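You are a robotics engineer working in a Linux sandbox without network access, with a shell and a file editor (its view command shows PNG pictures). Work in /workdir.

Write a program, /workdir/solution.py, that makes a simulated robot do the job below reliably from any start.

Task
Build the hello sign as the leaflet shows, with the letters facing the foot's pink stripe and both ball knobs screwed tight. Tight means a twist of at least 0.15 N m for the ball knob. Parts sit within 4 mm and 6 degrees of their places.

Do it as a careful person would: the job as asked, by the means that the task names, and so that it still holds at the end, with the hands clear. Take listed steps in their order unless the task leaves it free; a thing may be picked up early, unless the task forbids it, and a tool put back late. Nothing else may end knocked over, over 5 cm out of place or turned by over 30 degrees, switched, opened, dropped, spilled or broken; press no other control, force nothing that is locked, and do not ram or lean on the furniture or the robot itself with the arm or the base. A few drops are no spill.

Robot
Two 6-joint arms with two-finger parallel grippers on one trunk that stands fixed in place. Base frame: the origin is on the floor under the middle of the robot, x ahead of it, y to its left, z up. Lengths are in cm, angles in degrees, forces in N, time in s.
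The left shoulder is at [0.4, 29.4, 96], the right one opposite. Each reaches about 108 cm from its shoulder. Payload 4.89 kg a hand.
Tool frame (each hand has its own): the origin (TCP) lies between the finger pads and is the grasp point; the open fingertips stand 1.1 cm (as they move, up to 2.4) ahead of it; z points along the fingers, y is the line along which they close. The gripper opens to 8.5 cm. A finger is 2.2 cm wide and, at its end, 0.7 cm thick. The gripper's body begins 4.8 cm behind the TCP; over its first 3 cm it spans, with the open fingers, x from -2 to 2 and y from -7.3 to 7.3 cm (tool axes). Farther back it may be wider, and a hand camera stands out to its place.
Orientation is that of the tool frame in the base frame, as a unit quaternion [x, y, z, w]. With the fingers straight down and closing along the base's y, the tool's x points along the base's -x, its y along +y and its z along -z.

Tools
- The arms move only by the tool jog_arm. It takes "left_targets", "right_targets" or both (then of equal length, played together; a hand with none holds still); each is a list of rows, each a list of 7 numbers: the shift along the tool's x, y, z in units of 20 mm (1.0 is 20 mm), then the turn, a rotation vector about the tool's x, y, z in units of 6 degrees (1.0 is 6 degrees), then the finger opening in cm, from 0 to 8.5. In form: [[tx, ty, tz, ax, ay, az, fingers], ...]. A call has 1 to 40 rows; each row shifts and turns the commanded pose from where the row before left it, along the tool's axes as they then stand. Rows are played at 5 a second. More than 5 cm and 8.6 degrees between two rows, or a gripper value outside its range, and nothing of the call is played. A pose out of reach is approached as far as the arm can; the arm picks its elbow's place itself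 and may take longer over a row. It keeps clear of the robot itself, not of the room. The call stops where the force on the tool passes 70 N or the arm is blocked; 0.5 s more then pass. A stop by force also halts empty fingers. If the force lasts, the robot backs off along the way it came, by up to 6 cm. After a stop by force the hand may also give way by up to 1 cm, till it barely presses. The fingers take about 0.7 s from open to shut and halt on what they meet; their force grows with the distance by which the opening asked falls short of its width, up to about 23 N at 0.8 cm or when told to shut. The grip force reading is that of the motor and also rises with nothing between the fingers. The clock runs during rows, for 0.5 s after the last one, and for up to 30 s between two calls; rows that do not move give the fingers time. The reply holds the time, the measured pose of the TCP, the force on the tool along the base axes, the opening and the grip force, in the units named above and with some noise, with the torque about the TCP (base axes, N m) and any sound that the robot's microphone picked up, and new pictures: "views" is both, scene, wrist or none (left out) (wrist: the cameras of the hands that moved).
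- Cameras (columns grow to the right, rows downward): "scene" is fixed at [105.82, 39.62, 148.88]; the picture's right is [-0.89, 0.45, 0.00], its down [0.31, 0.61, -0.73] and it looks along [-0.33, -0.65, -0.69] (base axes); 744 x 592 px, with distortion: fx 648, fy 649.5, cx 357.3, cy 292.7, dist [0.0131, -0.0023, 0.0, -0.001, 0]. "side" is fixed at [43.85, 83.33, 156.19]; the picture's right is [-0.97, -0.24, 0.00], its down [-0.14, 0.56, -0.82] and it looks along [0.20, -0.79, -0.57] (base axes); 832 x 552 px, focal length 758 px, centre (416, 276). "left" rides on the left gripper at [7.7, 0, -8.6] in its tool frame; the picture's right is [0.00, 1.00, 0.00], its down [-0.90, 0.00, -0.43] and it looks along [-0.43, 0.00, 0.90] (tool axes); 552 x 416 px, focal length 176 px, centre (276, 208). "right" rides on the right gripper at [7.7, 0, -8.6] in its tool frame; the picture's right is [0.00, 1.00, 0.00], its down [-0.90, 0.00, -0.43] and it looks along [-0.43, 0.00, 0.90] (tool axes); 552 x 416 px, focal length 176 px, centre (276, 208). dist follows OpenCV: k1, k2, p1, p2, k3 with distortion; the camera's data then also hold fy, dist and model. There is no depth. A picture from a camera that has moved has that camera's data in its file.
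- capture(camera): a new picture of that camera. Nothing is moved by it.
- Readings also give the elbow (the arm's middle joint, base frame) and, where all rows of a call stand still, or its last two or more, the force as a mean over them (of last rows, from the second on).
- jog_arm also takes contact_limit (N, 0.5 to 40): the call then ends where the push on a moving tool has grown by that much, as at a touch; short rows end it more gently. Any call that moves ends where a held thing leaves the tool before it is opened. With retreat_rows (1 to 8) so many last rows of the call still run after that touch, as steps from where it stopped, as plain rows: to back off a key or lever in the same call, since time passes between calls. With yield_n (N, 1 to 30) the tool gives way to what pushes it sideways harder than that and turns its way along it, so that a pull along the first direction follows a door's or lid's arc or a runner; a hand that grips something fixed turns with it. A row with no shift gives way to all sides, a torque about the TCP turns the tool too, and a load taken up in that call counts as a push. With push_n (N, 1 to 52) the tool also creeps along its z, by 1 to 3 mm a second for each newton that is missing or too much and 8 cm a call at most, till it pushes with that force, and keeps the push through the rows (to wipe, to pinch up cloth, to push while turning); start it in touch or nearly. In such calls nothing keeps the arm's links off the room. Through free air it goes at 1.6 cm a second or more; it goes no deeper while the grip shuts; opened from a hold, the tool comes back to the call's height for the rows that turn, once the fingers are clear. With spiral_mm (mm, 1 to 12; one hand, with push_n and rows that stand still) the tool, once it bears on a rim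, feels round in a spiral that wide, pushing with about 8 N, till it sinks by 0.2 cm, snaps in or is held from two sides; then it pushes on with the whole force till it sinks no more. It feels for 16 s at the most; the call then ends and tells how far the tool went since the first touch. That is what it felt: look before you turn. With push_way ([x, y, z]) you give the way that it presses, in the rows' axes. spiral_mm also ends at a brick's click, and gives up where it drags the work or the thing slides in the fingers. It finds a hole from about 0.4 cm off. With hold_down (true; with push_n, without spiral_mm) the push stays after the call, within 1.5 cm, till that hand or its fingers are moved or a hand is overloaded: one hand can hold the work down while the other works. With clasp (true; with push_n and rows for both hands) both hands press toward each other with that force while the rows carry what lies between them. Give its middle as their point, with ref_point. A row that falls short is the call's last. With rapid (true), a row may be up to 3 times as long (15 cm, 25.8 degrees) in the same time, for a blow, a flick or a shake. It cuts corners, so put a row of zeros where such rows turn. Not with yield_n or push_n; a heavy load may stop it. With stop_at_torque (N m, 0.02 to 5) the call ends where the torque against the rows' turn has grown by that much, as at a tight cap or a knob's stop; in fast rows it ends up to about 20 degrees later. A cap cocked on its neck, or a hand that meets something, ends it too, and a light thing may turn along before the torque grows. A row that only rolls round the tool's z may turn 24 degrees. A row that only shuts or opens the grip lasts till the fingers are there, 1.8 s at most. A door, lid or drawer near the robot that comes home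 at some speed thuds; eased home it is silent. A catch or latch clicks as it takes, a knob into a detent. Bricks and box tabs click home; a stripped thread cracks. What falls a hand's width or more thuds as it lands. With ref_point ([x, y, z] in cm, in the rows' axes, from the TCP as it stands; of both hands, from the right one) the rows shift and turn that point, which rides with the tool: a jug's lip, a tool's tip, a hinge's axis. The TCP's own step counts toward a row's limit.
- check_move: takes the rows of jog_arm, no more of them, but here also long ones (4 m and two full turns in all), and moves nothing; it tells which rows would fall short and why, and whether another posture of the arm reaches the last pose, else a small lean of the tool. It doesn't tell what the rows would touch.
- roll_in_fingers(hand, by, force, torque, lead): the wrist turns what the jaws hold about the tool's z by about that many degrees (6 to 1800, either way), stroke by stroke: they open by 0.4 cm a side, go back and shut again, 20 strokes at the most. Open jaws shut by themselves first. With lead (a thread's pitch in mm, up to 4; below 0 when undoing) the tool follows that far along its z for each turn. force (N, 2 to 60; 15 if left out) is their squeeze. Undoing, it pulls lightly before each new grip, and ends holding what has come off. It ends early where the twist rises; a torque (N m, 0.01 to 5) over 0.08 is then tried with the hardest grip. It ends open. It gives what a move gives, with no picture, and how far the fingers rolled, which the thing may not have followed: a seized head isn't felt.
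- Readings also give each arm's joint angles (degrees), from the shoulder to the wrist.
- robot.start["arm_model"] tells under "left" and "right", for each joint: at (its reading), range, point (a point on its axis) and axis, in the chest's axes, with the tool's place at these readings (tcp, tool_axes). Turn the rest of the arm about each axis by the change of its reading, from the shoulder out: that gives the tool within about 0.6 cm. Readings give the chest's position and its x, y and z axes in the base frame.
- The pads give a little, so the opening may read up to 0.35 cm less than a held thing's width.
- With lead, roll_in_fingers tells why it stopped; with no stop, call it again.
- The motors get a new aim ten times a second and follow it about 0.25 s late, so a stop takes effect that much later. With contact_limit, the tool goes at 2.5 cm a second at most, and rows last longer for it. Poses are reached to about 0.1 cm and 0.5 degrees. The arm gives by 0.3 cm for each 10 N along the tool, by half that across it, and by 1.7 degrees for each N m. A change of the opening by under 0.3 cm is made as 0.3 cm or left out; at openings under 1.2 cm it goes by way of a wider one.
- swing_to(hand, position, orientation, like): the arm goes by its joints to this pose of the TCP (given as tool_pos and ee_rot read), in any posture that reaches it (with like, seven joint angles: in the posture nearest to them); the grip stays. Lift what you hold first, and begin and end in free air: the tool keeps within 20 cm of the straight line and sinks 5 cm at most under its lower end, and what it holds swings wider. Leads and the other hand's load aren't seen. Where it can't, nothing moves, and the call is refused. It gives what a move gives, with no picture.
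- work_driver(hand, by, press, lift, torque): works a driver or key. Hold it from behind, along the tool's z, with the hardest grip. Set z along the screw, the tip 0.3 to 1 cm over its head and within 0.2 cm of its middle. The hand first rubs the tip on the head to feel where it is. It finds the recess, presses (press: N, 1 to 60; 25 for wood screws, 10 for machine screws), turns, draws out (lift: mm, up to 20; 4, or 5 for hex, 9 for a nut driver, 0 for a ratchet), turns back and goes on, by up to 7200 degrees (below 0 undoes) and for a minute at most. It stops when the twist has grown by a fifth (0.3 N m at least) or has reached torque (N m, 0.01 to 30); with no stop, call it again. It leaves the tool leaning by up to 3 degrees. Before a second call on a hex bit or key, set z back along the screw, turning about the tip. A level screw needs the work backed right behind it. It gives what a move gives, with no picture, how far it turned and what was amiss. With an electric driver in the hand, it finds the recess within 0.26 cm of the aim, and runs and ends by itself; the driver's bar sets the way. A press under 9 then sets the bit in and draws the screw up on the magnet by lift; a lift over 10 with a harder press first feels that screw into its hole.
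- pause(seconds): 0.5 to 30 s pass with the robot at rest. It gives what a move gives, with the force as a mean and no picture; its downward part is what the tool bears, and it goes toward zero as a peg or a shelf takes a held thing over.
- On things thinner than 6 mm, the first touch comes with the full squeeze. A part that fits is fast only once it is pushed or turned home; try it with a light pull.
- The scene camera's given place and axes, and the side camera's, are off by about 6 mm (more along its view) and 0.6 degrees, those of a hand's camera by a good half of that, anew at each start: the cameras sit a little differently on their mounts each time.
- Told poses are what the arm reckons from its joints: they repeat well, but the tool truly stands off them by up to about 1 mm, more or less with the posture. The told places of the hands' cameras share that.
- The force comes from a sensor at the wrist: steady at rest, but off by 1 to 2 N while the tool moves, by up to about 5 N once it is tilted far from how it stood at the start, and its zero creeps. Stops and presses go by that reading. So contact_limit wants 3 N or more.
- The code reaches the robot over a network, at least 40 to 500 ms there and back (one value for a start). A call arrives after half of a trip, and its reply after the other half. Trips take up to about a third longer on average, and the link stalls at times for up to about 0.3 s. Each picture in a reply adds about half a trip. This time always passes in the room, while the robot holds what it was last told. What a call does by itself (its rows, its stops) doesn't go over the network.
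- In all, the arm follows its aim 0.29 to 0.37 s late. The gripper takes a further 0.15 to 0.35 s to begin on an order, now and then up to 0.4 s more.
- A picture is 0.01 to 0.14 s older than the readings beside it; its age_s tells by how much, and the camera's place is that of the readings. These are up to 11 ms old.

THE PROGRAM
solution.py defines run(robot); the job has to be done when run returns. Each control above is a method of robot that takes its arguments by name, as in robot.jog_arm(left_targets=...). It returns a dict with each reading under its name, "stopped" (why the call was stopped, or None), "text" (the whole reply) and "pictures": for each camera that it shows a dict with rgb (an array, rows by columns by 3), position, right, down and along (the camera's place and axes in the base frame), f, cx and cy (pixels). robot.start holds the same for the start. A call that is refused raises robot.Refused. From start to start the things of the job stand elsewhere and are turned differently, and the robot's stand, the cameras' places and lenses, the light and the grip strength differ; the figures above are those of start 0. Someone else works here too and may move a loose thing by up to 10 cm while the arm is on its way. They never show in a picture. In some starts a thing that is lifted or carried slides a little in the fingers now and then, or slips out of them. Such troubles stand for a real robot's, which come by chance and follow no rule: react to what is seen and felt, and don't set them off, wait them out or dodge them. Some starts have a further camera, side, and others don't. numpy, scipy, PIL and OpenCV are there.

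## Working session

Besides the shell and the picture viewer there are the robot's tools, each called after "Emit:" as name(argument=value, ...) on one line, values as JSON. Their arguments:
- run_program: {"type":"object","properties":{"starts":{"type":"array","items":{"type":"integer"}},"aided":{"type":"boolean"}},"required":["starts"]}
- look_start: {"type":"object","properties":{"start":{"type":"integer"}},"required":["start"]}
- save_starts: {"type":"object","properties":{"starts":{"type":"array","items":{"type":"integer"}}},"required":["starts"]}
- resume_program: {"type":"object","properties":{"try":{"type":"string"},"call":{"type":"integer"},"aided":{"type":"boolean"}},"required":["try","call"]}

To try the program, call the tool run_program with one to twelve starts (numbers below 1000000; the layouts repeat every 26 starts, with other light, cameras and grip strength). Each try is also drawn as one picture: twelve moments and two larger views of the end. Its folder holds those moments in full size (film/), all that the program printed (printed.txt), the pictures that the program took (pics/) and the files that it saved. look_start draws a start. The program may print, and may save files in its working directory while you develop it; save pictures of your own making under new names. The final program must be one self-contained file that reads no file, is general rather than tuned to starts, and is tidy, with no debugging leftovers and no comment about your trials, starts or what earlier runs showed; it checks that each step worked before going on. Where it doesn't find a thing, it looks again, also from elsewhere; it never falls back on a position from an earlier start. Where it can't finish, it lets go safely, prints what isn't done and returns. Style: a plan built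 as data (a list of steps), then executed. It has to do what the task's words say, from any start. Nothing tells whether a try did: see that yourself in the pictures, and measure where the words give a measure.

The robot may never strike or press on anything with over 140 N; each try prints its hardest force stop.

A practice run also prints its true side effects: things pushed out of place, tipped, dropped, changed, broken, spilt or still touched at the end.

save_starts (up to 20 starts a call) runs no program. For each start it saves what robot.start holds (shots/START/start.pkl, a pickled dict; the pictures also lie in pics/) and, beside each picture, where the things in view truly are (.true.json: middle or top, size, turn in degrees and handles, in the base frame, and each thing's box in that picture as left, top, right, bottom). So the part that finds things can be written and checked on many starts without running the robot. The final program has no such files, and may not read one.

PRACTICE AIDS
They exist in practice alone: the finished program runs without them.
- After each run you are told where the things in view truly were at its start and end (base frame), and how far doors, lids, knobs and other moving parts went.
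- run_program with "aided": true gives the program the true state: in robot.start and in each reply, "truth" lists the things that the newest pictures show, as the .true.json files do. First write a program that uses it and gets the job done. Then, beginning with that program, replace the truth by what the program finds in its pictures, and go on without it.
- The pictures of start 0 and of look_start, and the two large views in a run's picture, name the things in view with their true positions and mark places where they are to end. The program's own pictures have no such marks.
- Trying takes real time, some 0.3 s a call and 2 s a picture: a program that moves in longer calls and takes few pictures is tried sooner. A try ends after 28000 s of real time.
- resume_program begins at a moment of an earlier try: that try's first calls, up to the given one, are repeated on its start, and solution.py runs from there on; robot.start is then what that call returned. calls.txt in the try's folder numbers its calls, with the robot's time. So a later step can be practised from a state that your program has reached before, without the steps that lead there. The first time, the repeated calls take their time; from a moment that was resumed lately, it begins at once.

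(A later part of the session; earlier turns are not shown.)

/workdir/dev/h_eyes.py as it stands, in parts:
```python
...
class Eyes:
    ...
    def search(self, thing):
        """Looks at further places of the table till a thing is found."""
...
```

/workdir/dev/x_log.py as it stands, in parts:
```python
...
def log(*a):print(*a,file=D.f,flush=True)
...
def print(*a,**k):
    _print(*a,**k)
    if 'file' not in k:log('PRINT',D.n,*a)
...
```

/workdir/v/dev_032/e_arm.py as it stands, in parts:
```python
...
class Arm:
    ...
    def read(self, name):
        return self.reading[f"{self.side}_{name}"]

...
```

```bash
cd /workdir; grep -v '^  ' runs/033_start3/log.txt | grep -v '^FIND 32\|^DONE' | sed 's/ *err \[/[/g; s/  */ /g' | cut -c1-170
```

```text
STEP 0 find the parts t 0 cpu 1
FIND 31 foot 12 lead 16 like 1758 0.41 [ 74.64 -33.84 76. ][-0.16 -0.14 -0. ] yaw -180 tilt 0/0
FIND 31 foot 12 lead 107 like 1942 0.72 [ 74.83 -33.7 75.98][ 0.03 -0. -0.02] yaw 0 tilt 0/0
FIND 31 red tulip 12 lead 18 like 231 0.43 [ 64.25 -53.12 88.78][ 0.15 -0.02 -0.02] yaw 161 tilt 0/1
FIND 31 purple tulip 12 lead -5 like 263 0.33 [ 63.97 -47.76 86.28][ 0.07 -0.06 -0.07] yaw 154 tilt 0/1
FIND 31 yellow tulip 12 lead 39 like 273 0.48 [ 64.02 -42.12 83.78][ 0.02 -0.12 -0.02] yaw 164 tilt 0/0
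FIND 31 tulip block 12 lead 191 like 841 0.58 [ 64. -50.58 75.58][ 0. -0.08 -0.02] yaw 0 tilt 0/0
FIND 31 tile holder 12 lead 239 like 1508 0.53 [72.53 -9.38 74.49] 
FIND 31 heart 12 lead 24 like 60 0.73 [ 63.97 -58.8 78.88][-0.03 -0.1 0.03] yaw 180 tilt 0/0
FIND 31 letter H 12 lead 44 like 423 0.67 [ 77.34 -17.16 75.89][ 0.04 -0.06 -0.01] yaw 1 tilt 0/0
FIND 31 letter E 12 lead 26 like 375 0.70 [ 66.05 -23.25 75.88][ 0.05 -0.05 -0.02] yaw 1 tilt 0/0
FIND 31 letter L 12 lead 21 like 258 0.67 [ 99.03 -11.81 75.89][ 0.13 -0.11 -0.01] yaw -0 tilt 0/0
FIND 31 letter O 12 lead 54 like 420 0.58 [ 84.57 -38.47 75.88][ 0.07 -0.07 -0.02] yaw 0 tilt 0/0
FIND 31 letter L 12 lead 18 like 260 0.60 [74.23 5.59 75.89][-0.57 -0.61 -0.01] yaw -0 tilt 0/0
FIND 31 post 12 lead 3 like 640 0.73 [ 89.6 -19.78 75.19][ 0.06 -0.08 -0.01] yaw -0 tilt 90/90
FIND 31 post 12 lead 4 like 476 0.94 [ 90.79 -50.21 75.18][ 0.09 -0.1 -0.02] yaw 0 tilt 90/90
FIND 31 rail 12 lead 87 like 461 0.54 [ 57.67 -41.47 74.58][ 0.07 -0.07 -0.02] yaw -0 tilt 0/0
FIND 31 knob 12 lead 21 like 120 0.77 [ 60.44 -24.72 75.33][ 0.23 -0.16 -0.04] yaw -1 tilt 75/75
FIND 31 knob 12 lead 11 like 63 0.72 [ 72.57 -53.22 75.33][ 0.04 -0.08 -0.04] yaw 1 tilt 75/75
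TABLE [ 55.5 -68.48 73.94] -0.009747486622478155 [array([0.06, 0.31, 0.31, 0.2 , 0.3 , 0.17]), array([-0.05, -0.92, -0.13, -0.29, 0.07, 0.46])]
FIND 33 purple tulip 13 lead 43 like 230 0.53 [ 63.95 -47.79 86.28][ 0.05 -0.09 -0.07] yaw 157 tilt 0/1
FIND 35 post 14 lead 25 like 783 0.87 [ 89.66 -19.76 75.17][ 0.12 -0.06 -0.03] yaw 0 tilt 90/90
FIND 38 post 15 lead 15 like 611 0.92 [ 90.77 -50.18 75.18][ 0.06 -0.08 -0.02] yaw 0 tilt 90/90
FIND 41 knob 16 lead 33 like 118 0.81 [ 72.55 -53.22 75.33][ 0.02 -0.08 -0.04] yaw 1 tilt 75/75
STEP 41 have the foot within reach t 113.0 cpu 39
STEP 41 lay out the parts that the sign would cut off t 113.0 cpu 39
STEP 41 plug in the left post t 113.0 cpu 43
REFIT 47 check_bench post True like 94 0.49 moved 0.03 0.1 |[ 0.12 -0.06 -0.03] yaw 0 tilt 90/90 ->[ 0.08 -0.05 -0.03] yaw 0 tilt 90/90
CARRY 47 post host cost 10.9 g 23 2.0 slants 30 60 wider 0.0 to [ 75.65 -29.79 74.58]
REFIT 57 sight post True like 101 0.62 moved 0.10 0.2 |[0.06 0.06 0.05] yaw 0 tilt 0/0 ->[-0.01 0.06 0.14] yaw -0 tilt 0/0
REFIT 57 sight foot True like 486 0.80 moved 0.09 0.0 |[ 0.03 -0.01 -0.02] yaw 0 tilt 0/0 ->[ 0.12 -0.05 -0.02] yaw 0 tilt 0/0
REFIT 70 sight post True like 100 0.73 moved 0.11 0.6 |[0.03 0.03 0.04] yaw 0 tilt 0/0 ->[0.01 0.03 0.01] yaw 0 tilt 1/0
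REFIT 70 sight foot True like 474 0.75 moved 0.04 0.1 |[ 0.12 -0.05 -0.02] yaw 0 tilt 0/0 ->[ 0.08 -0.04 -0.02] yaw 0 tilt 0/0
REFIT 83 check_bench post True like 135 0.61 moved 0.03 0.7 |[ 0.09 -0.03 -0.07] yaw 0 tilt 0/0 ->[ 0.08 -0.06 -0.07] yaw -0 tilt 0/0
CARRY 83 post last cost 0.0 g 219 2.4 slants 0 0 wider 0.0 to [ 75.69 -29.83 74.58]
REFIT 93 sight post True like 110 0.72 moved 0.17 0.4 |[-0.09 0.12 -0.02] yaw 0 tilt 0/1 ->[-0.04 -0.03 -0.03] yaw 0 tilt 0/1
REFIT 93 sight foot True like 418 0.56 moved 0.05 0.0 |[ 0.08 -0.04 -0.02] yaw 0 tilt 0/0 ->[ 0.03 -0.01 -0.02] yaw 0 tilt 0/0
REFIT 102 confirm post True like 57 0.51 moved 0.10 0.2 |[ 0.05 -0.1 -0.07] yaw 0 tilt 0/0 ->[-0. -0.11 -0.12] yaw 0 tilt 0/0
STEP 102 plug in the right post t 226.1 cpu 45
REFIT 106 check_bench post True like 134 0.64 moved 0.09 0.5 |[ 0.06 -0.08 -0.02] yaw 0 tilt 90/90 ->[ 0.03 -0.11 -0.02] yaw -0 tilt 90/90
CARRY 106 post table cost 11.6 g 70 2.0 slants 0 0 wider 0.0 to [ 79.5 -60.88 75.15]
REFIT 123 check_bench post True like 153 0.62 moved 0.21 0.6 |[-0.03 0.02 -0.04] yaw -0 tilt 90/90 ->[ 0. -0.07 -0.04] yaw 1 tilt 90/90
CARRY 123 post last cost 2.7 g 74 2.0 slants 30 60 wider 0.0 to [ 74.02 -37.63 74.58]
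REFIT 135 sight post True like 135 0.82 moved 0.11 0.2 |[ 0.03 -0. 0.05] yaw -1 tilt 0/0 ->[ 0.01 -0.03 0.02] yaw -1 tilt 0/0
REFIT 135 sight foot True like 327 0.61 moved 0.03 0.1 |[ 0.03 -0.01 -0.02] yaw 0 tilt 0/0 ->[ 0.06 -0.02 -0.02] yaw 0 tilt 0/0
REFIT 146 confirm post True like 58 0.43 moved 0.04 0.3 |[ 0.05 -0.04 -0.07] yaw 0 tilt 0/0 ->[ 0.02 -0.03 -0.1 ] yaw 0 tilt 0/0
STEP 146 slide in the letter O t 300.4 cpu 47
REFIT 152 check_bench letter O True like 97 0.41 moved 0.05 1.4 |[ 0.08 -0.08 -0.02] yaw 0 tilt 0/0 ->[ 0.03 -0.11 -0.02] yaw -1 tilt 0/0
CARRY 152 letter O last cost 4.1 g 10 1.4 slants 15 15 wider 0.0 to [ 74.86 -33.72 94.88]
REFIT 161 sight letter O False like 58 0.13 moved 0.00 0.0 |[-0.07 -0.07 0.01] yaw 1 tilt 0/1 ->[-0.07 -0.07 0.01] yaw 1 tilt 0/1
PRINT 161 Trouble while trying to slide in the letter O: the letter O does not sit in the fingers as it should.
FIND 171 letter O 2 lead 27 like 152 0.83 [ 85.48 -46.62 75.86][ 0.08 -0.02 -0.04] yaw -2 tilt 0/0
REFIT 176 check_bench letter O True like 93 0.76 moved 0.08 1.2 |[ 0.08 -0.02 -0.04] yaw -2 tilt 0/0 ->[ 0.13 -0.08 -0.04] yaw -0 tilt 0/0
CARRY 176 letter O last cost 1.8 g 8 1.4 slants 0 0 wider 0.0 to [ 74.86 -33.72 90.88]
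REFIT 186 sight letter O True like 64 0.62 moved 0.09 0.2 |[ 0.03 -0.08 -0.09] yaw -0 tilt 0/1 ->[ 0.02 -0.16 -0.04] yaw -0 tilt 0/1
REFIT 186 sight foot True like 423 0.58 moved 0.03 0.1 |[ 0.06 -0.02 -0.02] yaw 0 tilt 0/0 ->[ 0.03 -0.01 -0.02] yaw 0 tilt 0/0
REFIT 186 sight post True like 127 0.62 moved 0.00 0.1 |[-0.01 -0.11 -0.12] yaw 0 tilt 0/0 ->[ 0.01 -0.09 -0.12] yaw 0 tilt 0/0
REFIT 186 sight post True like 59 0.69 moved 0.01 0.4 |[-0.01 -0.01 -0.1 ] yaw 0 tilt 0/0 ->[ 0.06 -0.02 -0.1 ] yaw 0 tilt 0/0
REFIT 197 confirm letter O True like 91 0.77 moved 0.08 0.2 |[ 0.03 0.01 -0.02] yaw 0 tilt 0/0 ->[ 0.11 0.03 -0.01] yaw 0 tilt 0/0
STEP 197 slide in the letter L t 387.3 cpu 50
REFIT 204 check_bench letter L True like 74 0.98 moved 0.15 0.2 |[ 0.14 -0.08 -0.01] yaw -0 tilt 0/0 ->[ 0.21 -0.21 -0.01] yaw 0 tilt 0/0
CARRY 204 letter L table cost 15.5 g 15 1.4 slants 45 45 wider 2.3 to [65.51 7.52 75.88]
REFIT 218 check_bench letter L True like 76 0.85 moved 0.39 2.9 |[-0.18 -0.43 -0.02] yaw 3 tilt 0/0 ->[ 0.01 -0.08 -0.02] yaw 0 tilt 0/0
CARRY 218 letter L last cost 1.2 g 8 1.4 slants 0 0 wider 0.0 to [ 74.83 -33.71 90.68]
REFIT 226 sight letter L True like 61 0.66 moved 0.12 0.4 |[ 0.02 -0.07 0.36] yaw 0 tilt 0/4 ->[ 0.01 -0.19 0.36] yaw 0 tilt 1/4
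REFIT 226 sight foot True like 418 0.56 moved 0.02 0.0 |[ 0.03 -0.01 -0.02] yaw 0 tilt 0/0 ->[ 0.03 -0.03 -0.02] yaw 0 tilt 0/0
REFIT 226 sight post True like 127 0.59 moved 0.00 0.1 |[ 0.01 -0.12 -0.12] yaw 0 tilt 0/0 ->[ 0.01 -0.13 -0.12] yaw 0 tilt 0/0
REFIT 226 sight post True like 54 0.63 moved 0.00 0.1 |[ 0.05 -0.04 -0.1 ] yaw 0 tilt 0/0 ->[ 0.08 -0.05 -0.1 ] yaw 0 tilt 0/0
REFIT 243 sight letter L True like 59 0.77 moved 0.10 0.2 |[-0.01 -0.21 0.32] yaw 0 tilt 0/5 ->[-0.03 -0.3 0.36] yaw 0 tilt 0/5
REFIT 243 sight foot True like 409 0.56 moved 0.02 0.0 |[ 0.03 -0.03 -0.02] yaw 0 tilt 0/0 ->[ 0.03 -0.01 -0.02] yaw 0 tilt 0/0
REFIT 243 sight post True like 126 0.57 moved 0.00 0.1 |[ 0.01 -0.11 -0.12] yaw 0 tilt 0/0 ->[ 0.01 -0.12 -0.12] yaw 0 tilt 0/0
REFIT 243 sight post True like 50 0.60 moved 0.00 0.1 |[ 0.08 -0.04 -0.1 ] yaw 0 tilt 0/0 ->[ 0.08 -0.05 -0.1 ] yaw 0 tilt 0/0
REFIT 269 confirm letter L True like 60 0.93 moved 0.08 0.1 |[ 0.03 -0.09 -0.02] yaw 0 tilt 0/0 ->[ 0.09 -0.15 -0.02] yaw 0 tilt 0/0
STEP 269 slide in the letter L t 504.7 cpu 53
REFIT 274 check_bench letter L True like 88 0.94 moved 0.08 0.1 |[ 0.01 -0.05 -0.01] yaw 0 tilt 0/0 ->[ 0.09 -0.05 -0.01] yaw 0 tilt 0/0
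CARRY 274 letter L last cost 0.5 g 8 1.4 slants 0 0 wider 0.0 to [ 74.83 -33.72 90.48]
REFIT 284 sight letter L True like 63 0.65 moved 0.07 0.2 |[-0.05 -0.13 0.3 ] yaw 0 tilt 0/4 ->[-0.03 -0.19 0.28] yaw 0 tilt 0/4
REFIT 284 sight foot True like 405 0.59 moved 0.00 0.0 |[ 0.03 -0.01 -0.02] yaw 0 tilt 0/0 ->[ 0.03 -0.02 -0.02] yaw 0 tilt 0/0
REFIT 284 sight post True like 127 0.59 moved 0.00 0.1 |[ 0.01 -0.12 -0.12] yaw -1 tilt 0/0 ->[ 0.02 -0.12 -0.12] yaw -1 tilt 0/0
REFIT 284 sight post True like 49 0.53 moved 0.00 0.1 |[ 0.08 -0.05 -0.1 ] yaw 0 tilt 0/0 ->[ 0.09 -0.06 -0.1 ] yaw 0 tilt 0/0
REFIT 304 confirm letter L True like 60 0.94 moved 0.24 0.2 |[ 0.03 0. -0.02] yaw 0 tilt 0/0 ->[ 0.08 -0.22 -0.08] yaw 0 tilt 0/0
STEP 304 slide in the letter E t 560.7 cpu 54
REFIT 309 check_bench letter E True like 95 0.86 moved 0.04 0.6 |[ 0.04 -0.03 -0.02] yaw 0 tilt 0/0 ->[-0.01 -0.05 -0.02] yaw -0 tilt 0/0
CARRY 309 letter E last cost 0.1 g 8 1.4 slants 0 0 wider 0.0 to [ 74.83 -33.72 91.28]
REFIT 318 sight letter E True like 65 0.63 moved 0.08 0.2 |[-0.05 -0.07 0.02] yaw -0 tilt 0/1 ->[-0.04 -0.15 0.05] yaw -0 tilt 1/1
REFIT 318 sight foot True like 405 0.57 moved 0.01 0.0 |[ 0.03 -0.02 -0.02] yaw 0 tilt 0/0 ->[ 0.03 -0.01 -0.02] yaw 0 tilt 0/0
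REFIT 318 sight post True like 126 0.51 moved 0.00 0.0 |[ 0.02 -0.1 -0.12] yaw 0 tilt 0/0 ->[ 0.02 -0.11 -0.12] yaw 0 tilt 0/0
REFIT 318 sight post True like 42 0.58 moved 0.00 0.1 |[ 0.09 -0.05 -0.1 ] yaw 0 tilt 0/0 ->[ 0.09 -0.06 -0.1 ] yaw 0 tilt 0/0
REFIT 329 confirm letter E True like 84 0.98 moved 0.18 0.3 |[ 0.03 -0.09 -0.02] yaw -1 tilt 0/0 ->[ 0.19 -0.07 -0.11] yaw -0 tilt 0/0
STEP 329 slide in the letter H t 600.1 cpu 55
REFIT 335 check_bench letter H True like 101 0.87 moved 0.03 0.4 |[ 0.06 -0.04 -0.01] yaw 1 tilt 0/0 ->[ 0.08 -0.06 -0.01] yaw 0 tilt 0/0
CARRY 335 letter H last cost 0.6 g 11 1.4 slants 15 15 wider 0.0 to [ 74.83 -33.71 95.08]
REFIT 345 sight letter H True like 75 0.60 moved 0.26 0.1 |[ 0.02 0.09 -0.08] yaw 0 tilt 0/0 ->[ 0.01 -0.06 0.13] yaw 0 tilt 0/0
REFIT 345 sight foot True like 422 0.67 moved 0.04 0.1 |[ 0.03 -0.01 -0.02] yaw 0 tilt 0/0 ->[ 0.05 -0.04 -0.02] yaw 0 tilt 0/0
REFIT 345 sight post True like 80 0.60 moved 0.01 0.2 |[ 0.03 -0.14 -0.12] yaw 0 tilt 0/0 ->[ 0.08 -0.15 -0.12] yaw 0 tilt 0/0
REFIT 345 sight post True like 113 0.59 moved 0.02 0.6 |[ 0.12 -0.09 -0.1 ] yaw 0 tilt 0/0 ->[ 0.06 -0.01 -0.1 ] yaw 0 tilt 0/0
REFIT 355 confirm letter H True like 105 0.75 moved 0.19 0.8 |[ 0.05 -0.22 -0.02] yaw 0 tilt 0/0 ->[ 0.1 -0.04 0.04] yaw -0 tilt 1/0
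STEP 355 put on the top rail t 644.5 cpu 57
REFIT 360 check_bench rail True like 102 0.74 moved 0.04 0.2 |[ 0.05 -0.08 -0.02] yaw -0 tilt 0/0 ->[ 0.02 -0.09 -0.02] yaw -0 tilt 0/0
CARRY 360 rail last cost 3.0 g 39 2.6 slants 30 30 wider 0.0 to [ 74.85 -33.74 97.68]
REFIT 370 sight rail True like 97 0.49 moved 0.12 0.2 |[ 0.02 -0.05 0.02] yaw -0 tilt 0/0 ->[-0. -0.17 -0.02] yaw -0 tilt 0/0
REFIT 370 sight foot True like 371 0.66 moved 0.04 0.2 |[ 0.05 -0.04 -0.02] yaw 0 tilt 0/0 ->[ 0.02 -0. -0.02] yaw 0 tilt 0/0
REFIT 370 sight post True like 142 0.64 moved 0.01 0.3 |[ 0.06 -0.12 -0.12] yaw 0 tilt 0/0 ->[ 0.01 -0.14 -0.12] yaw 0 tilt 0/0
REFIT 370 sight post True like 32 0.61 moved 0.00 0.2 |[ 0.01 0.03 -0.1 ] yaw 0 tilt 0/0 ->[ 0.04 0.05 -0.1 ] yaw 0 tilt 0/0
REFIT 379 confirm rail False like 123 0.36 moved 0.00 0.0 |[ 0.02 -0.21 -0.02] yaw 0 tilt 0/0 ->[ 0.02 -0.21 -0.02] yaw 0 tilt 0/0
REFIT 382 confirm rail True like 256 0.51 moved 0.12 0.2 |[ 0.02 -0.21 -0.02] yaw 0 tilt 0/0 ->[ 0.08 -0.11 0. ] yaw 0 tilt 0/0
STEP 382 screw on the left knob t 689.4 cpu 58
REFIT 388 check_bench knob True like 60 0.86 moved 0.02 0.4 |[ 0.11 -0.09 -0.04] yaw -1 tilt 75/75 ->[ 0.11 -0.12 -0.04] yaw -1 tilt 75/75
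CARRY 388 knob table cost 8.4 g 11 2.7 slants 13 63 wider 0.0 to [ 65.5 -22.48 75.87]
FIND 404 knob 2 lead 5 like 59 0.73 [ 65.51 -22.62 75.87][ 0.11 -0.12 -0.01] yaw 5 tilt 0/0
FIND 406 knob 3 lead 8 like 97 0.69 [ 65.51 -22.61 75.87][ 0.11 -0.11 -0.01] yaw -108 tilt 0/0
FIND 409 knob 4 lead 11 like 133 0.74 [ 65.48 -22.59 75.87][ 0.08 -0.09 -0.01] yaw -107 tilt 0/0
FIND 412 knob 5 lead 17 like 176 0.75 [ 65.47 -22.58 75.87][ 0.07 -0.08 -0.01] yaw -108 tilt 0/0
REFIT 417 check_bench knob True like 49 0.78 moved 0.12 0.1 |[ 0.07 -0.08 -0.01] yaw -108 tilt 0/0 ->[ 0.09 0.03 -0.01] yaw -108 tilt 0/0
CARRY 417 knob last cost 0.0 g 1 2.7 slants 0 0 wider 0.0 to [ 75.71 -29.45 100.18]
PRINT 424 Trouble while trying to screw on the left knob: stopped in row 6 (right hand): the held thing left the tool; the commanded pose is now the measured one.
FIND 430 knob 2 lead 7 like 45 0.77 [ 61.94 -15.85 75.32][ 0.07 -0.24 -0.05] yaw -43 tilt 75/75
FIND 432 knob 3 lead 16 like 84 0.78 [ 61.96 -15.62 75.32][ 0.09 -0.02 -0.05] yaw -41 tilt 75/75
REFIT 437 check_bench knob True like 54 0.79 moved 0.11 0.2 |[ 0.09 -0.02 -0.05] yaw -41 tilt 75/75 ->[ 0.08 -0.13 -0.05] yaw -41 tilt 75/75
CARRY 437 knob table cost 18.8 g 84 3.3 slants 0 0 wider 0.0 to [ 65.5 -20.48 75.32]
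FIND 448 knob 2 lead 8 like 46 0.78 [ 65.51 -20.53 75.32][-0.02 -0.05 0.05] yaw -49 tilt 75/76
FIND 451 knob 3 lead 26 like 88 0.82 [ 65.52 -20.53 75.32][-0.01 -0.06 0.05] yaw -49 tilt 75/76
REFIT 456 check_bench knob True like 41 0.82 moved 0.01 0.3 |[-0.01 -0.06 0.05] yaw -49 tilt 75/76 ->[-0.01 -0.05 0.05] yaw -48 tilt 75/76
CARRY 456 knob table cost 8.3 g 8 2.7 slants 25 50 wider 0.0 to [67.51 3.52 75.88]
FIND 471 knob 2 lead 5 like 61 0.80 [67.45 3.45 75.88][0.15 0.05 0. ] yaw -16 tilt 0/0
FIND 474 knob 3 lead 10 like 98 0.77 [67.42 3.45 75.88][0.12 0.05 0. ] yaw -21 tilt 0/0
FIND 477 knob 4 lead 20 like 138 0.80 [67.43 3.45 75.88][0.13 0.05 0. ] yaw -133 tilt 0/0
REFIT 482 check_bench knob True like 33 0.77 moved 0.14 0.0 |[0.13 0.05 0. ] yaw -133 tilt 0/0 ->[ 0.05 -0.07 0. ] yaw -133 tilt 0/0
CARRY 482 knob last cost 0.0 g 0 2.7 slants 0 0 wider 0.0 to [ 75.71 -29.45 100.18]
REFIT 492 sight knob True like 26 0.71 moved 0.08 0.7 |[-0.03 -0.15 -0.06] yaw 78 tilt 0/0 ->[-0.01 -0.07 -0.06] yaw 78 tilt 1/0
REFIT 492 sight foot True like 362 0.58 moved 0.01 0.1 |[ 0.02 -0. -0.02] yaw 0 tilt 0/0 ->[ 0.03 -0. -0.02] yaw 0 tilt 0/0
REFIT 492 sight post True like 74 0.68 moved 0.00 0.1 |[ 0.01 -0.14 -0.12] yaw 0 tilt 0/0 ->[ 0.02 -0.14 -0.12] yaw 0 tilt 0/0
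REFIT 492 sight post True like 31 0.83 moved 0.00 0.0 |[ 0.05 -0.05 -0.1 ] yaw -1 tilt 0/0 ->[ 0.06 -0.05 -0.1 ] yaw -1 tilt 0/0
REFIT 504 confirm knob True like 38 0.91 moved 0.10 0.1 |[ 0.01 -0.15 0.01] yaw 86 tilt 0/0 ->[-0.03 -0.1 0.08] yaw 86 tilt 0/0
STEP 504 screw on the right knob t 1087.1 cpu 77
REFIT 510 check_bench knob True like 56 0.88 moved 0.09 0.8 |[ 0.02 -0.08 -0.04] yaw 1 tilt 75/75 ->[ 0.09 -0.14 -0.04] yaw 0 tilt 75/75
CARRY 510 knob table cost 10.0 g 13 2.7 slants 14 75 wider 0.0 to [63.51 9.52 75.88]
FIND 528 knob 2 lead 3 like 38 0.76 [64.05 9.54 75.88][ 0.15 -0.06 0.01] yaw -175 tilt 0/0
FIND 530 knob 3 lead 16 like 74 0.82 [63.99 9.65 75.88][0.09 0.05 0.01] yaw -175 tilt 0/0
REFIT 535 check_bench knob True like 31 0.80 moved 0.13 0.0 |[0.09 0.05 0.01] yaw -175 tilt 0/0 ->[ 0.04 -0.07 0.01] yaw -175 tilt 0/0
CARRY 535 knob last cost 0.0 g 0 2.7 slants 0 0 wider 0.0 to [ 73.94 -37.97 100.18]
REFIT 543 sight knob True like 29 0.65 moved 0.05 0.5 |[ 0.01 -0.07 0. ] yaw 36 tilt 0/0 ->[ 0.02 -0.02 -0.01] yaw 36 tilt 1/0
REFIT 543 sight foot True like 365 0.45 moved 0.01 0.0 |[ 0.03 -0. -0.02] yaw 0 tilt 0/0 ->[ 0.02 -0.01 -0.02] yaw 0 tilt 0/0
REFIT 543 sight post True like 51 0.74 moved 0.01 0.2 |[ 0.01 -0.15 -0.12] yaw 0 tilt 0/0 ->[ 0.06 -0.13 -0.12] yaw 0 tilt 0/0
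REFIT 543 sight post True like 34 0.76 moved 0.01 0.3 |[-0.04 0.04 -0.1 ] yaw -1 tilt 0/1 ->[ 0.02 0.06 -0.1 ] yaw -1 tilt 1/1
REFIT 555 confirm knob True like 42 0.75 moved 0.14 0.0 |[-0.07 -0.18 -0.09] yaw 34 tilt 0/0 ->[ 0.03 -0.12 -0.01] yaw 34 tilt 0/0
STEP 555 plug in the heart t 1344.6 cpu 82
REFIT 563 check_bench red tulip True like 76 0.68 moved 0.12 0.1 |[ 0.17 -0.02 -0.02] yaw 160 tilt 0/1 ->[ 0.29 -0.02 -0.02] yaw 159 tilt 0/1
CARRY 563 red tulip table cost 13.0 g 28 2.4 slants 60 26 wider 0.0 to [81.68 3.52 74.28]
FIND 579 red tulip 2 lead 59 like 104 0.98 [67.47 3.9 75.18][ 0.05 -0.04 -0.03] yaw -92 tilt 86/86
REFIT 585 check_bench heart True like 47 0.84 moved 0.09 0.2 |[-0.03 -0.09 0.03] yaw 180 tilt 0/0 ->[ 0.05 -0.05 0.03] yaw -180 tilt 0/0
CARRY 585 heart last cost 0.4 g 20 1.2 slants 15 15 wider 0.0 to [ 74.82 -33.72 97.18]
REFIT 596 sight heart True like 23 0.49 moved 0.07 0.1 |[-0.03 -0.05 -0.08] yaw -180 tilt 0/0 ->[-0.02 0.01 -0.07] yaw -180 tilt 1/0
REFIT 596 sight foot True like 339 0.49 moved 0.04 0.0 |[ 0.02 -0.01 -0.02] yaw 0 tilt 0/0 ->[ 0.05 -0.04 -0.02] yaw 0 tilt 0/0
REFIT 596 sight post True like 51 0.77 moved 0.01 0.4 |[ 0.09 -0.05 -0.12] yaw 0 tilt 0/0 ->[ 0.04 -0.1 -0.12] yaw 0 tilt 0/0
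REFIT 596 sight post True like 27 0.94 moved 0.01 0.2 |[ 0.15 -0.07 -0.1 ] yaw 1 tilt 1/0 ->[ 0.12 -0.08 -0.1 ] yaw 1 tilt 0/0
REFIT 615 confirm heart True like 46 0.71 moved 0.10 0.5 |[ 0.05 -0.04 -0.07] yaw 179 tilt 0/0 ->[ 0.09 0.03 -0.02] yaw 180 tilt 0/0
STEP 615 plug in the yellow tulip t 1446.1 cpu 86
REFIT 622 check_bench yellow tulip True like 54 0.42 moved 0.13 0.1 |[ 0.02 -0.14 -0.02] yaw 159 tilt 0/0 ->[ 0. -0.27 -0.02] yaw 159 tilt 0/0
CARRY 622 yellow tulip last cost 2.1 g 12 2.4 slants 30 30 wider 0.0 to [ 74.43 -25.48 74.58]
REFIT 632 sight yellow tulip True like 76 0.92 moved 0.18 0.8 |[-0.13 -0.19 -0.02] yaw 8 tilt 0/1 ->[-0.04 -0.14 0.03] yaw 9 tilt 1/1
REFIT 632 sight foot True like 379 0.47 moved 0.04 0.1 |[ 0.05 -0.04 -0.02] yaw 0 tilt 0/0 ->[ 0.02 -0.02 -0.02] yaw 0 tilt 0/0
REFIT 648 sight yellow tulip True like 79 0.93 moved 0.05 0.2 |[-0.03 -0.12 0.06] yaw 9 tilt 0/0 ->[-0.02 -0.14 0.07] yaw 9 tilt 0/0
REFIT 648 sight foot True like 368 0.45 moved 0.01 0.0 |[ 0.02 -0.02 -0.02] yaw 0 tilt 0/0 ->[ 0.02 -0.02 -0.02] yaw 0 tilt 0/0
PRINT 664 Trouble while trying to plug in the yellow tulip: the yellow tulip does not go home.
FIND 676 yellow tulip 2 lead 20 like 79 0.59 [ 63.96 -42.25 83.78][ 0.06 -0.15 -0.02] yaw 12 tilt 0/2
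REFIT 682 check_bench yellow tulip True like 53 0.47 moved 0.23 0.2 |[ 0.06 -0.15 -0.02] yaw 12 tilt 0/2 ->[-0.02 -0.36 -0.02] yaw 12 tilt 0/2
CARRY 682 yellow tulip last cost 2.1 g 21 2.4 slants 30 30 wider 0.0 to [ 74.4 -25.46 74.59]
REFIT 694 sight yellow tulip True like 79 0.92 moved 0.58 2.9 |[-0.18 -0.35 -0.06] yaw 43 tilt 0/2 ->[ 0.02 -0.13 0.05] yaw 43 tilt 3/2
REFIT 694 sight foot True like 377 0.55 moved 0.01 0.1 |[ 0.02 -0.02 -0.02] yaw 0 tilt 0/0 ->[ 0.03 -0.03 -0.02] yaw 0 tilt 0/0
PRINT 699 Trouble while trying to plug in the yellow tulip: the yellow tulip does not go home.
PRINT 705 Trouble while trying to plug in the yellow tulip: something is in the way under the yellow tulip.
PRINT 708 Trouble while trying to plug in the yellow tulip: something is in the way under the yellow tulip.
PRINT 711 Trouble while trying to plug in the yellow tulip: something is in the way under the yellow tulip.
PRINT 714 Trouble while trying to plug in the yellow tulip: something is in the way under the yellow tulip.
PRINT 721 Not done: plug in the yellow tulip; plug in the red tulip; plug in the purple tulip; draw the hand back
END 721 1610.3 cpu 91
```

View /workdir/runs/033_start3/film.png

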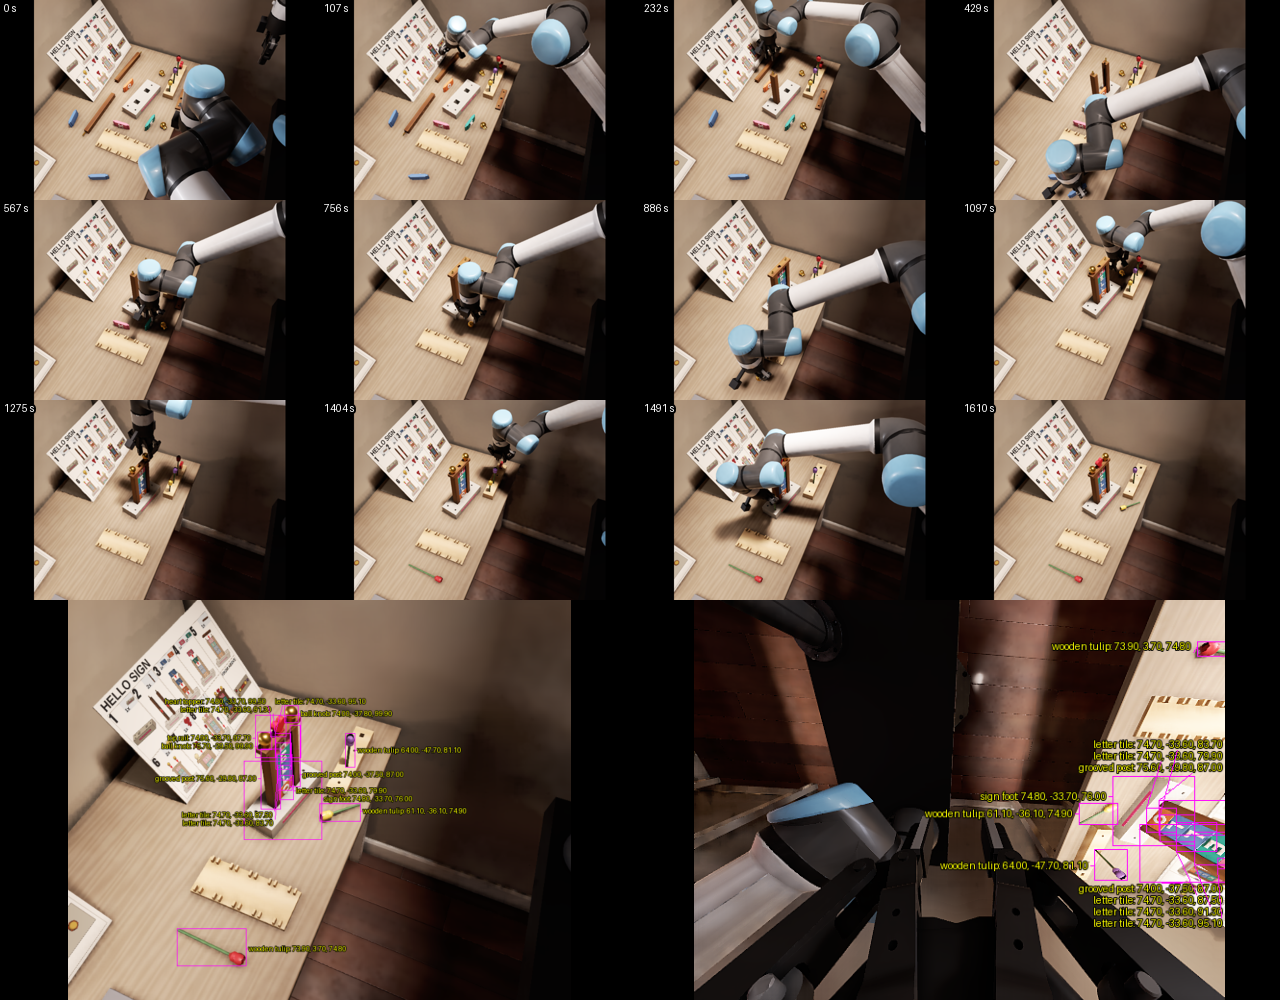

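```bash
cd /workdir; cat > lg.py <<'E'
import sys,re,glob
def short(l):return re.sub(r' +',' ',l.replace('err [','[').replace('letter ','').replace('Trouble while trying to ','').replace('; the commanded pose is now the measured one','').replace('[ ','[')).strip()[:190]
run=sys.argv[1].split('_')
for d in sorted(glob.glob(f'/workdir/runs/{int(run[0]):03d}_start{run[1] if len(run)>1 else "*"}')):
    L=open(d+'/log.txt').read().split('\n');print('==',d[-14:])
    if len(sys.argv)>2:
        a,b=int(sys.argv[2]),int(sys.argv[3])
        for l in L:
            m=re.search(r'\d+',l)
            if m and a<=int(m.group())<=b and not l.startswith('DONE'):print(short(l.replace('jog_arm ','').replace("'contact_limit'",'cl').replace('the push on the tool grew by as much as was asked','TOUCH')))
        continue
    seq=[]
    for l in L:
        w=l.split()
        if not w or l.startswith('  '):continue
        errs=re.findall(r'err \[([^\]]*)\] yaw (\S+) tilt (\S+)/(\S+)',l);e=max(abs(float(x)) for x in errs[-1][0].split()) if errs else 0
        if w[0]=='CARRY':
            m=re.match(r'CARRY (\d+) (.*) (last|host|table) cost.* g (\d+) ',l);seq.append(f"{m[1]}:{m[2].replace('letter ','').replace(' tulip','')}{dict(last='',host='^',table='~')[m[3]]}")
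        elif w[0] in('PRINT','DOUBT') or w[0]=='REFIT' and (' True ' not in l or e>.45) or w[0]=='FIND' and ('NONE' in l or e>1):
            print(short(re.sub(r'\| .* ->','->',l)))
        elif w[0]=='END':print(' '.join(seq));print(l)
E
python3 lg.py 33_0; python3 lg.py 33_3 417 425 | cut -c1-150;  python3 lg.py 33_3 632 700 | cut -c1-130
```

```text
== uns/033_start0
DOUBT 80 ['post']
REFIT 80 check_bench post False like 113 -0.00 moved 22.50 179.9 -> [-4.02 4.07 -0.02] yaw 180 tilt 90/90
PRINT 208 plug in the right post: the post does not find its way in.
DOUBT 256 ['knob', 'knob']
PRINT 395 slide in the E: stopped in row 5 (right hand): the held thing left the tool.
PRINT 438 slide in the H: stopped in row 6 (right hand): the held thing left the tool.
PRINT 458 slide in the H: stopped in row 8 (right hand): the held thing left the tool.
PRINT 466 slide in the H: the hand cannot get at the H.
PRINT 466 slide in the H: the hand cannot get at the H.
PRINT 466 slide in the H: the hand cannot get at the H.
PRINT 466 slide in the H: the hand cannot get at the H.
PRINT 467 Not done: slide in the H; put on the top rail; screw on the right knob; screw on the left knob; plug in the heart; plug in the yellow tulip; plug in the red tulip; plug in the purp
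64:L~ 91:post^ 234:post 270:post~ 285:post 312:O 338:L 363:L 387:E~ 406:E 431:H 451:H~
END 467 878.3 cpu 91
== uns/033_start3
417 capture scene capture<glance
REFIT 417 check_bench knob True like 49 0.78 moved 0.12 0.1 | [0.07 -0.08 -0.01] yaw -108 tilt 0/0 -> [0.09 0.03 -0.01] yaw -108 tilt 0/0
CARRY 417 knob last cost 0.0 g 1 2.7 slants 0 0 wider 0.0 to [75.71 -29.45 100.18]
418 line<take<carry 3 {cl: 8} 759.1 [65.5, -22.52, 77.61] [-0.1, 0.1, -0.3] 3.83
419 line<settle<take<carry 1 760.1 [65.53, -22.4, 77.68] [-0.4, 0.2, -0.6] 3.83
420 line<settle<take<carry 1 761.2 [65.43, -22.46, 77.7] [-0.4, 0.0, -0.6] 3.83
421 line<settle<take<carry 1 762.2 [65.56, -22.52, 77.58] [-0.1, 0.6, -0.5] 3.83
422 stay<grip<take<carry 3 764.2 [65.56, -22.52, 77.59] [-0.2, 0.5, -0.3] 2.61
423 line<lift<carry 1 765.2 [65.58, -22.5, 78.57] [-0.3, 0.2, -1.8] 2.61
424 follow<go<travel<carry 12 767.2 [68.62, -18.87, 91.94] [-0.1, 0.0, -0.5] 0.0 stopped in row 6 (right hand): the held thing left the tool
PRINT 424 screw on the left knob: stopped in row 6 (right hand): the held thing left the tool.
425 stay<grip<free_hand<do 3 768.8 [68.64, -18.85, 91.95] [-0.1, 0.1, -0.7] 0.59
== uns/033_start3
632 capture scene capture<sight
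REFIT 632 sight yellow tulip True like 76 0.92 moved 0.18 0.8 | [-0.13 -0.19 -0.02] yaw 8 tilt 0/1 -> [-0.04 -0.14 0.03] yaw 9 til
REFIT 632 sight foot True like 379 0.47 moved 0.04 0.1 | [0.05 -0.04 -0.02] yaw 0 tilt 0/0 -> [0.02 -0.02 -0.02] yaw 0 tilt 0/0
633 line<settle<enter<put<build_in 1 1475.3 [74.73, -24.75, 88.92] [-0.5, 0.8, -1.7] 2.38
634 line<settle<enter<put<build_in 1 1476.4 [74.72, -24.73, 88.91] [-0.5, 0.5, -1.3] 2.38
635 line<settle<enter<put<build_in 1 1477.4 [74.78, -24.8, 88.91] [-0.7, 0.8, -1.2] 2.38
636 line<lower<enter<put<build_in 9 {cl: 3} 1479.1 [74.66, -24.72, 88.59] [-0.7, 0.7, -1.1] 2.38 stopped in row 5 (right hand): th
637 line<lift<enter<put<build_in 1 1480.1 [74.68, -24.73, 88.98] [-0.5, 0.4, -2.0] 2.38
638 line<settle<enter<put<build_in 1 1481.2 [74.97, -24.83, 88.89] [-0.3, 0.5, -1.6] 2.38
639 line<settle<enter<put<build_in 1 1482.2 [74.82, -24.81, 88.97] [-0.1, 0.7, -1.1] 2.38
640 line<settle<enter<put<build_in 1 1483.2 [74.92, -24.75, 88.83] [0.0, 0.3, -1.3] 2.38
641 line<lower<enter<put<build_in 8 {cl: 3} 1484.8 [74.96, -24.83, 88.6] [-1.1, 0.3, -0.4] 2.38 stopped in row 5 (right hand): the
642 line<lift<enter<put<build_in 1 1485.8 [74.95, -24.86, 89.0] [-0.5, 0.6, -1.9] 2.38
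643 line<settle<enter<put<build_in 1 1487.0 [74.56, -24.66, 88.88] [-0.1, 0.6, -1.5] 2.38
644 line<settle<enter<put<build_in 1 1488.0 [74.47, -24.7, 88.91] [-0.2, 0.3, -1.7] 2.38
645 line<lower<enter<put<build_in 9 {cl: 3} 1489.7 [74.48, -24.71, 88.58] [-0.3, 0.7, -0.3] 2.38 stopped in row 6 (right hand): th
646 line<lift<enter<put<build_in 1 1490.8 [74.48, -24.73, 88.98] [-0.5, 0.7, -1.8] 2.38
647 capture right capture<sight
648 capture scene capture<sight
REFIT 648 sight yellow tulip True like 79 0.93 moved 0.05 0.2 | [-0.03 -0.12 0.06] yaw 9 tilt 0/0 -> [-0.02 -0.14 0.07] yaw 9 tilt
REFIT 648 sight foot True like 368 0.45 moved 0.01 0.0 | [0.02 -0.02 -0.02] yaw 0 tilt 0/0 -> [0.02 -0.02 -0.02] yaw 0 tilt 0/0
649 line<settle<enter<put<build_in 1 1492.3 [74.72, -24.75, 88.9] [-0.8, 0.5, -1.4] 2.38
650 line<lower<enter<put<build_in 9 {cl: 3} 1494.1 [74.75, -24.74, 88.57] [-0.1, 0.1, -0.9] 2.38 stopped in row 6 (right hand): th
651 line<lift<enter<put<build_in 1 1495.1 [74.76, -24.74, 89.0] [-0.1, 0.7, -1.9] 2.38
652 line<settle<enter<put<build_in 1 1496.1 [74.89, -24.79, 88.89] [-0.1, 0.8, -1.7] 2.38
653 line<lower<enter<put<build_in 8 {cl: 3} 1498.0 [74.91, -24.79, 88.58] [-0.5, 0.5, -1.0] 2.38 stopped in row 5 (right hand): th
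654 line<lift<enter<put<build_in 1 1499.0 [74.91, -24.78, 88.97] [-0.6, 0.8, -2.0] 2.38
655 line<settle<enter<put<build_in 1 1500.0 [74.57, -24.73, 88.89] [-0.1, 0.7, -1.5] 2.38
656 line<settle<enter<put<build_in 1 1501.0 [74.47, -24.77, 88.89] [-0.2, 0.7, -2.0] 2.38
657 line<settle<enter<put<build_in 1 1502.1 [74.54, -24.7, 88.87] [-0.2, 0.4, -1.9] 2.38
658 line<lower<enter<put<build_in 8 {cl: 3} 1503.8 [74.54, -24.73, 88.57] [-0.3, 0.1, -0.9] 2.38 stopped in row 5 (right hand): th
659 line<lift<enter<put<build_in 1 1504.8 [74.56, -24.72, 88.99] [-0.4, 0.6, -1.7] 2.38
660 line<settle<enter<put<build_in 1 1505.8 [74.78, -24.96, 88.88] [-0.7, 0.6, -1.9] 2.38
661 line<settle<enter<put<build_in 1 1506.8 [74.78, -24.95, 88.87] [-0.7, 0.6, -1.5] 2.38
662 line<settle<enter<put<build_in 1 1507.8 [74.76, -24.93, 88.96] [-0.4, 0.5, -1.4] 2.38
663 line<lower<enter<put<build_in 9 {cl: 3} 1510.5 [74.77, -24.94, 87.73] [-0.5, 0.8, -1.1] 2.38
664 line<lower<put<build_in<do 6 {cl: 6} 1512.6 [74.78, -24.95, 85.5] [-0.7, 0.1, -0.2] 2.38 stopped in row 6 (right hand): the fo
PRINT 664 plug in the yellow tulip: the yellow tulip does not go home.
665 line<lift<free_hand<do 2 1513.8 [74.73, -24.95, 89.0] [-0.3, 0.6, -2.1] 2.38
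666 follow<go<travel<free_hand<do 6 1516.2 [71.04, -21.26, 99.78] [0.1, 0.3, -1.3] 2.38
667 follow<go<travel<free_hand<do 12 1519.4 [64.32, -24.4, 102.31] [0.5, 0.0, -0.9] 2.38
668 follow<go<travel<free_hand<do 20 1524.2 [62.59, -32.68, 90.7] [-0.1, 0.4, 0.1] 2.38
669 follow<go<travel<free_hand<do 7 1526.5 [63.6, -42.85, 88.06] [-1.0, 0.5, 0.1] 2.38
670 line<lower<set_down<put<free_hand 11 {cl: 3.5} 1529.6 [63.67, -42.78, 85.19] [-0.6, 0.3, 1.1] 2.38 stopped in row 11 (right ha
671 stay<grip<release<set_down<put 3 1531.4 [63.67, -42.78, 85.19] [-0.6, 0.4, 0.7] 3.63
672 line<release<set_down<put<free_hand 3 1532.8 [62.83, -44.91, 89.05] [-0.3, 0.6, -0.6] 3.63
673 follow<go<look<look_at 4 1534.8 [63.46, -45.84, 91.95] [-0.3, 0.7, -0.4] 3.63
674 follow<go<look<look_at 9 1537.4 [68.86, -46.97, 91.83] [-0.4, 0.6, -0.1] 3.63
675 capture right capture<look
676 capture scene capture<examine
FIND 676 yellow tulip 2 lead 20 like 79 0.59 [63.96 -42.25 83.78] [0.06 -0.15 -0.02] yaw 12 tilt 0/2
677 stay<grip<reach_for<pick_up 3 1539.8 [68.86, -46.98, 91.84] [-0.7, 0.1, -0.3] 3.63
678 follow<go<travel<reach_for 9 1542.6 [63.62, -43.75, 96.95] [0.0, 0.0, -0.8] 3.63
679 follow<go<travel<reach_for 11 1545.6 [62.81, -39.3, 91.06] [-0.1, 0.2, -1.0] 3.63
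680 follow<go<travel<reach_for 3 1547.0 [63.52, -39.24, 89.11] [-0.9, 0.3, -1.0] 3.63
681 capture right capture<glance
682 capture scene capture<glance
REFIT 682 check_bench yellow tulip True like 53 0.47 moved 0.23 0.2 | [0.06 -0.15 -0.02] yaw 12 tilt 0/2 -> [-0.02 -0.36 -0.02] ya
CARRY 682 yellow tulip last cost 2.1 g 21 2.4 slants 30 30 wider 0.0 to [74.4 -25.46 74.59]
683 line<take<carry 3 {cl: 8} 1550.2 [63.73, -41.75, 85.12] [0.1, 0.8, -1.3] 3.63
684 line<settle<take<carry 1 1551.3 [63.77, -41.62, 85.12] [0.2, 0.4, -0.9] 3.63
685 line<settle<take<carry 1 1552.3 [63.66, -41.67, 85.26] [-0.2, 0.6, -1.4] 3.63
686 line<settle<take<carry 1 1553.3 [63.81, -41.7, 85.13] [-0.3, 0.2, -1.2] 3.63
687 stay<grip<take<carry 3 1555.3 [63.8, -41.7, 85.14] [-0.1, 0.4, -1.0] 2.38
688 line<lift<carry 2 1556.5 [63.82, -41.71, 88.07] [-0.1, 0.3, -1.9] 2.38
689 follow<go<travel<carry 8 1559.2 [62.51, -32.04, 100.33] [-0.2, -0.2, -1.8] 2.38
690 follow<go<travel<carry 7 1561.4 [69.32, -24.46, 104.11] [-0.3, -0.2, -1.2] 2.38
691 follow<go<travel<carry 5 1563.2 [71.06, -20.35, 102.85] [-0.3, 0.3, -1.4] 2.38
692 follow<go<travel<carry 7 1565.5 [74.77, -24.73, 89.52] [-0.4, 0.4, -1.1] 2.38
693 capture right capture<sight
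694 capture scene capture<sight
REFIT 694 sight yellow tulip True like 79 0.92 moved 0.58 2.9 | [-0.18 -0.35 -0.06] yaw 43 tilt 0/2 -> [0.02 -0.13 0.05] yaw 43 ti
REFIT 694 sight foot True like 377 0.55 moved 0.01 0.1 | [0.02 -0.02 -0.02] yaw 0 tilt 0/0 -> [0.03 -0.03 -0.02] yaw 0 tilt 0/0
695 line<settle<enter<put<build_in 1 1567.1 [74.7, -24.72, 88.89] [-0.3, 0.3, -1.3] 2.38
696 line<settle<enter<put<build_in 1 1568.1 [74.74, -24.85, 88.85] [-0.1, 0.4, -1.2] 2.38
697 line<settle<enter<put<build_in 1 1569.1 [74.69, -24.75, 88.83] [-0.2, 0.5, -1.3] 2.38
698 line<lower<enter<put<build_in 9 {cl: 3} 1571.7 [74.8, -24.8, 87.6] [-0.3, 0.3, -1.0] 2.31
699 line<lower<put<build_in<do 6 {cl: 6} 1573.7 [74.76, -24.81, 85.8] [-0.3, -0.2, -1.8] 2.31 stopped in row 6 (right hand): the f
PRINT 699 plug in the yellow tulip: the yellow tulip does not go home.
700 line<lift<free_hand<do 2 1574.9 [74.74, -24.75, 89.42] [0.2, 0.6, -2.3] 2.31
```

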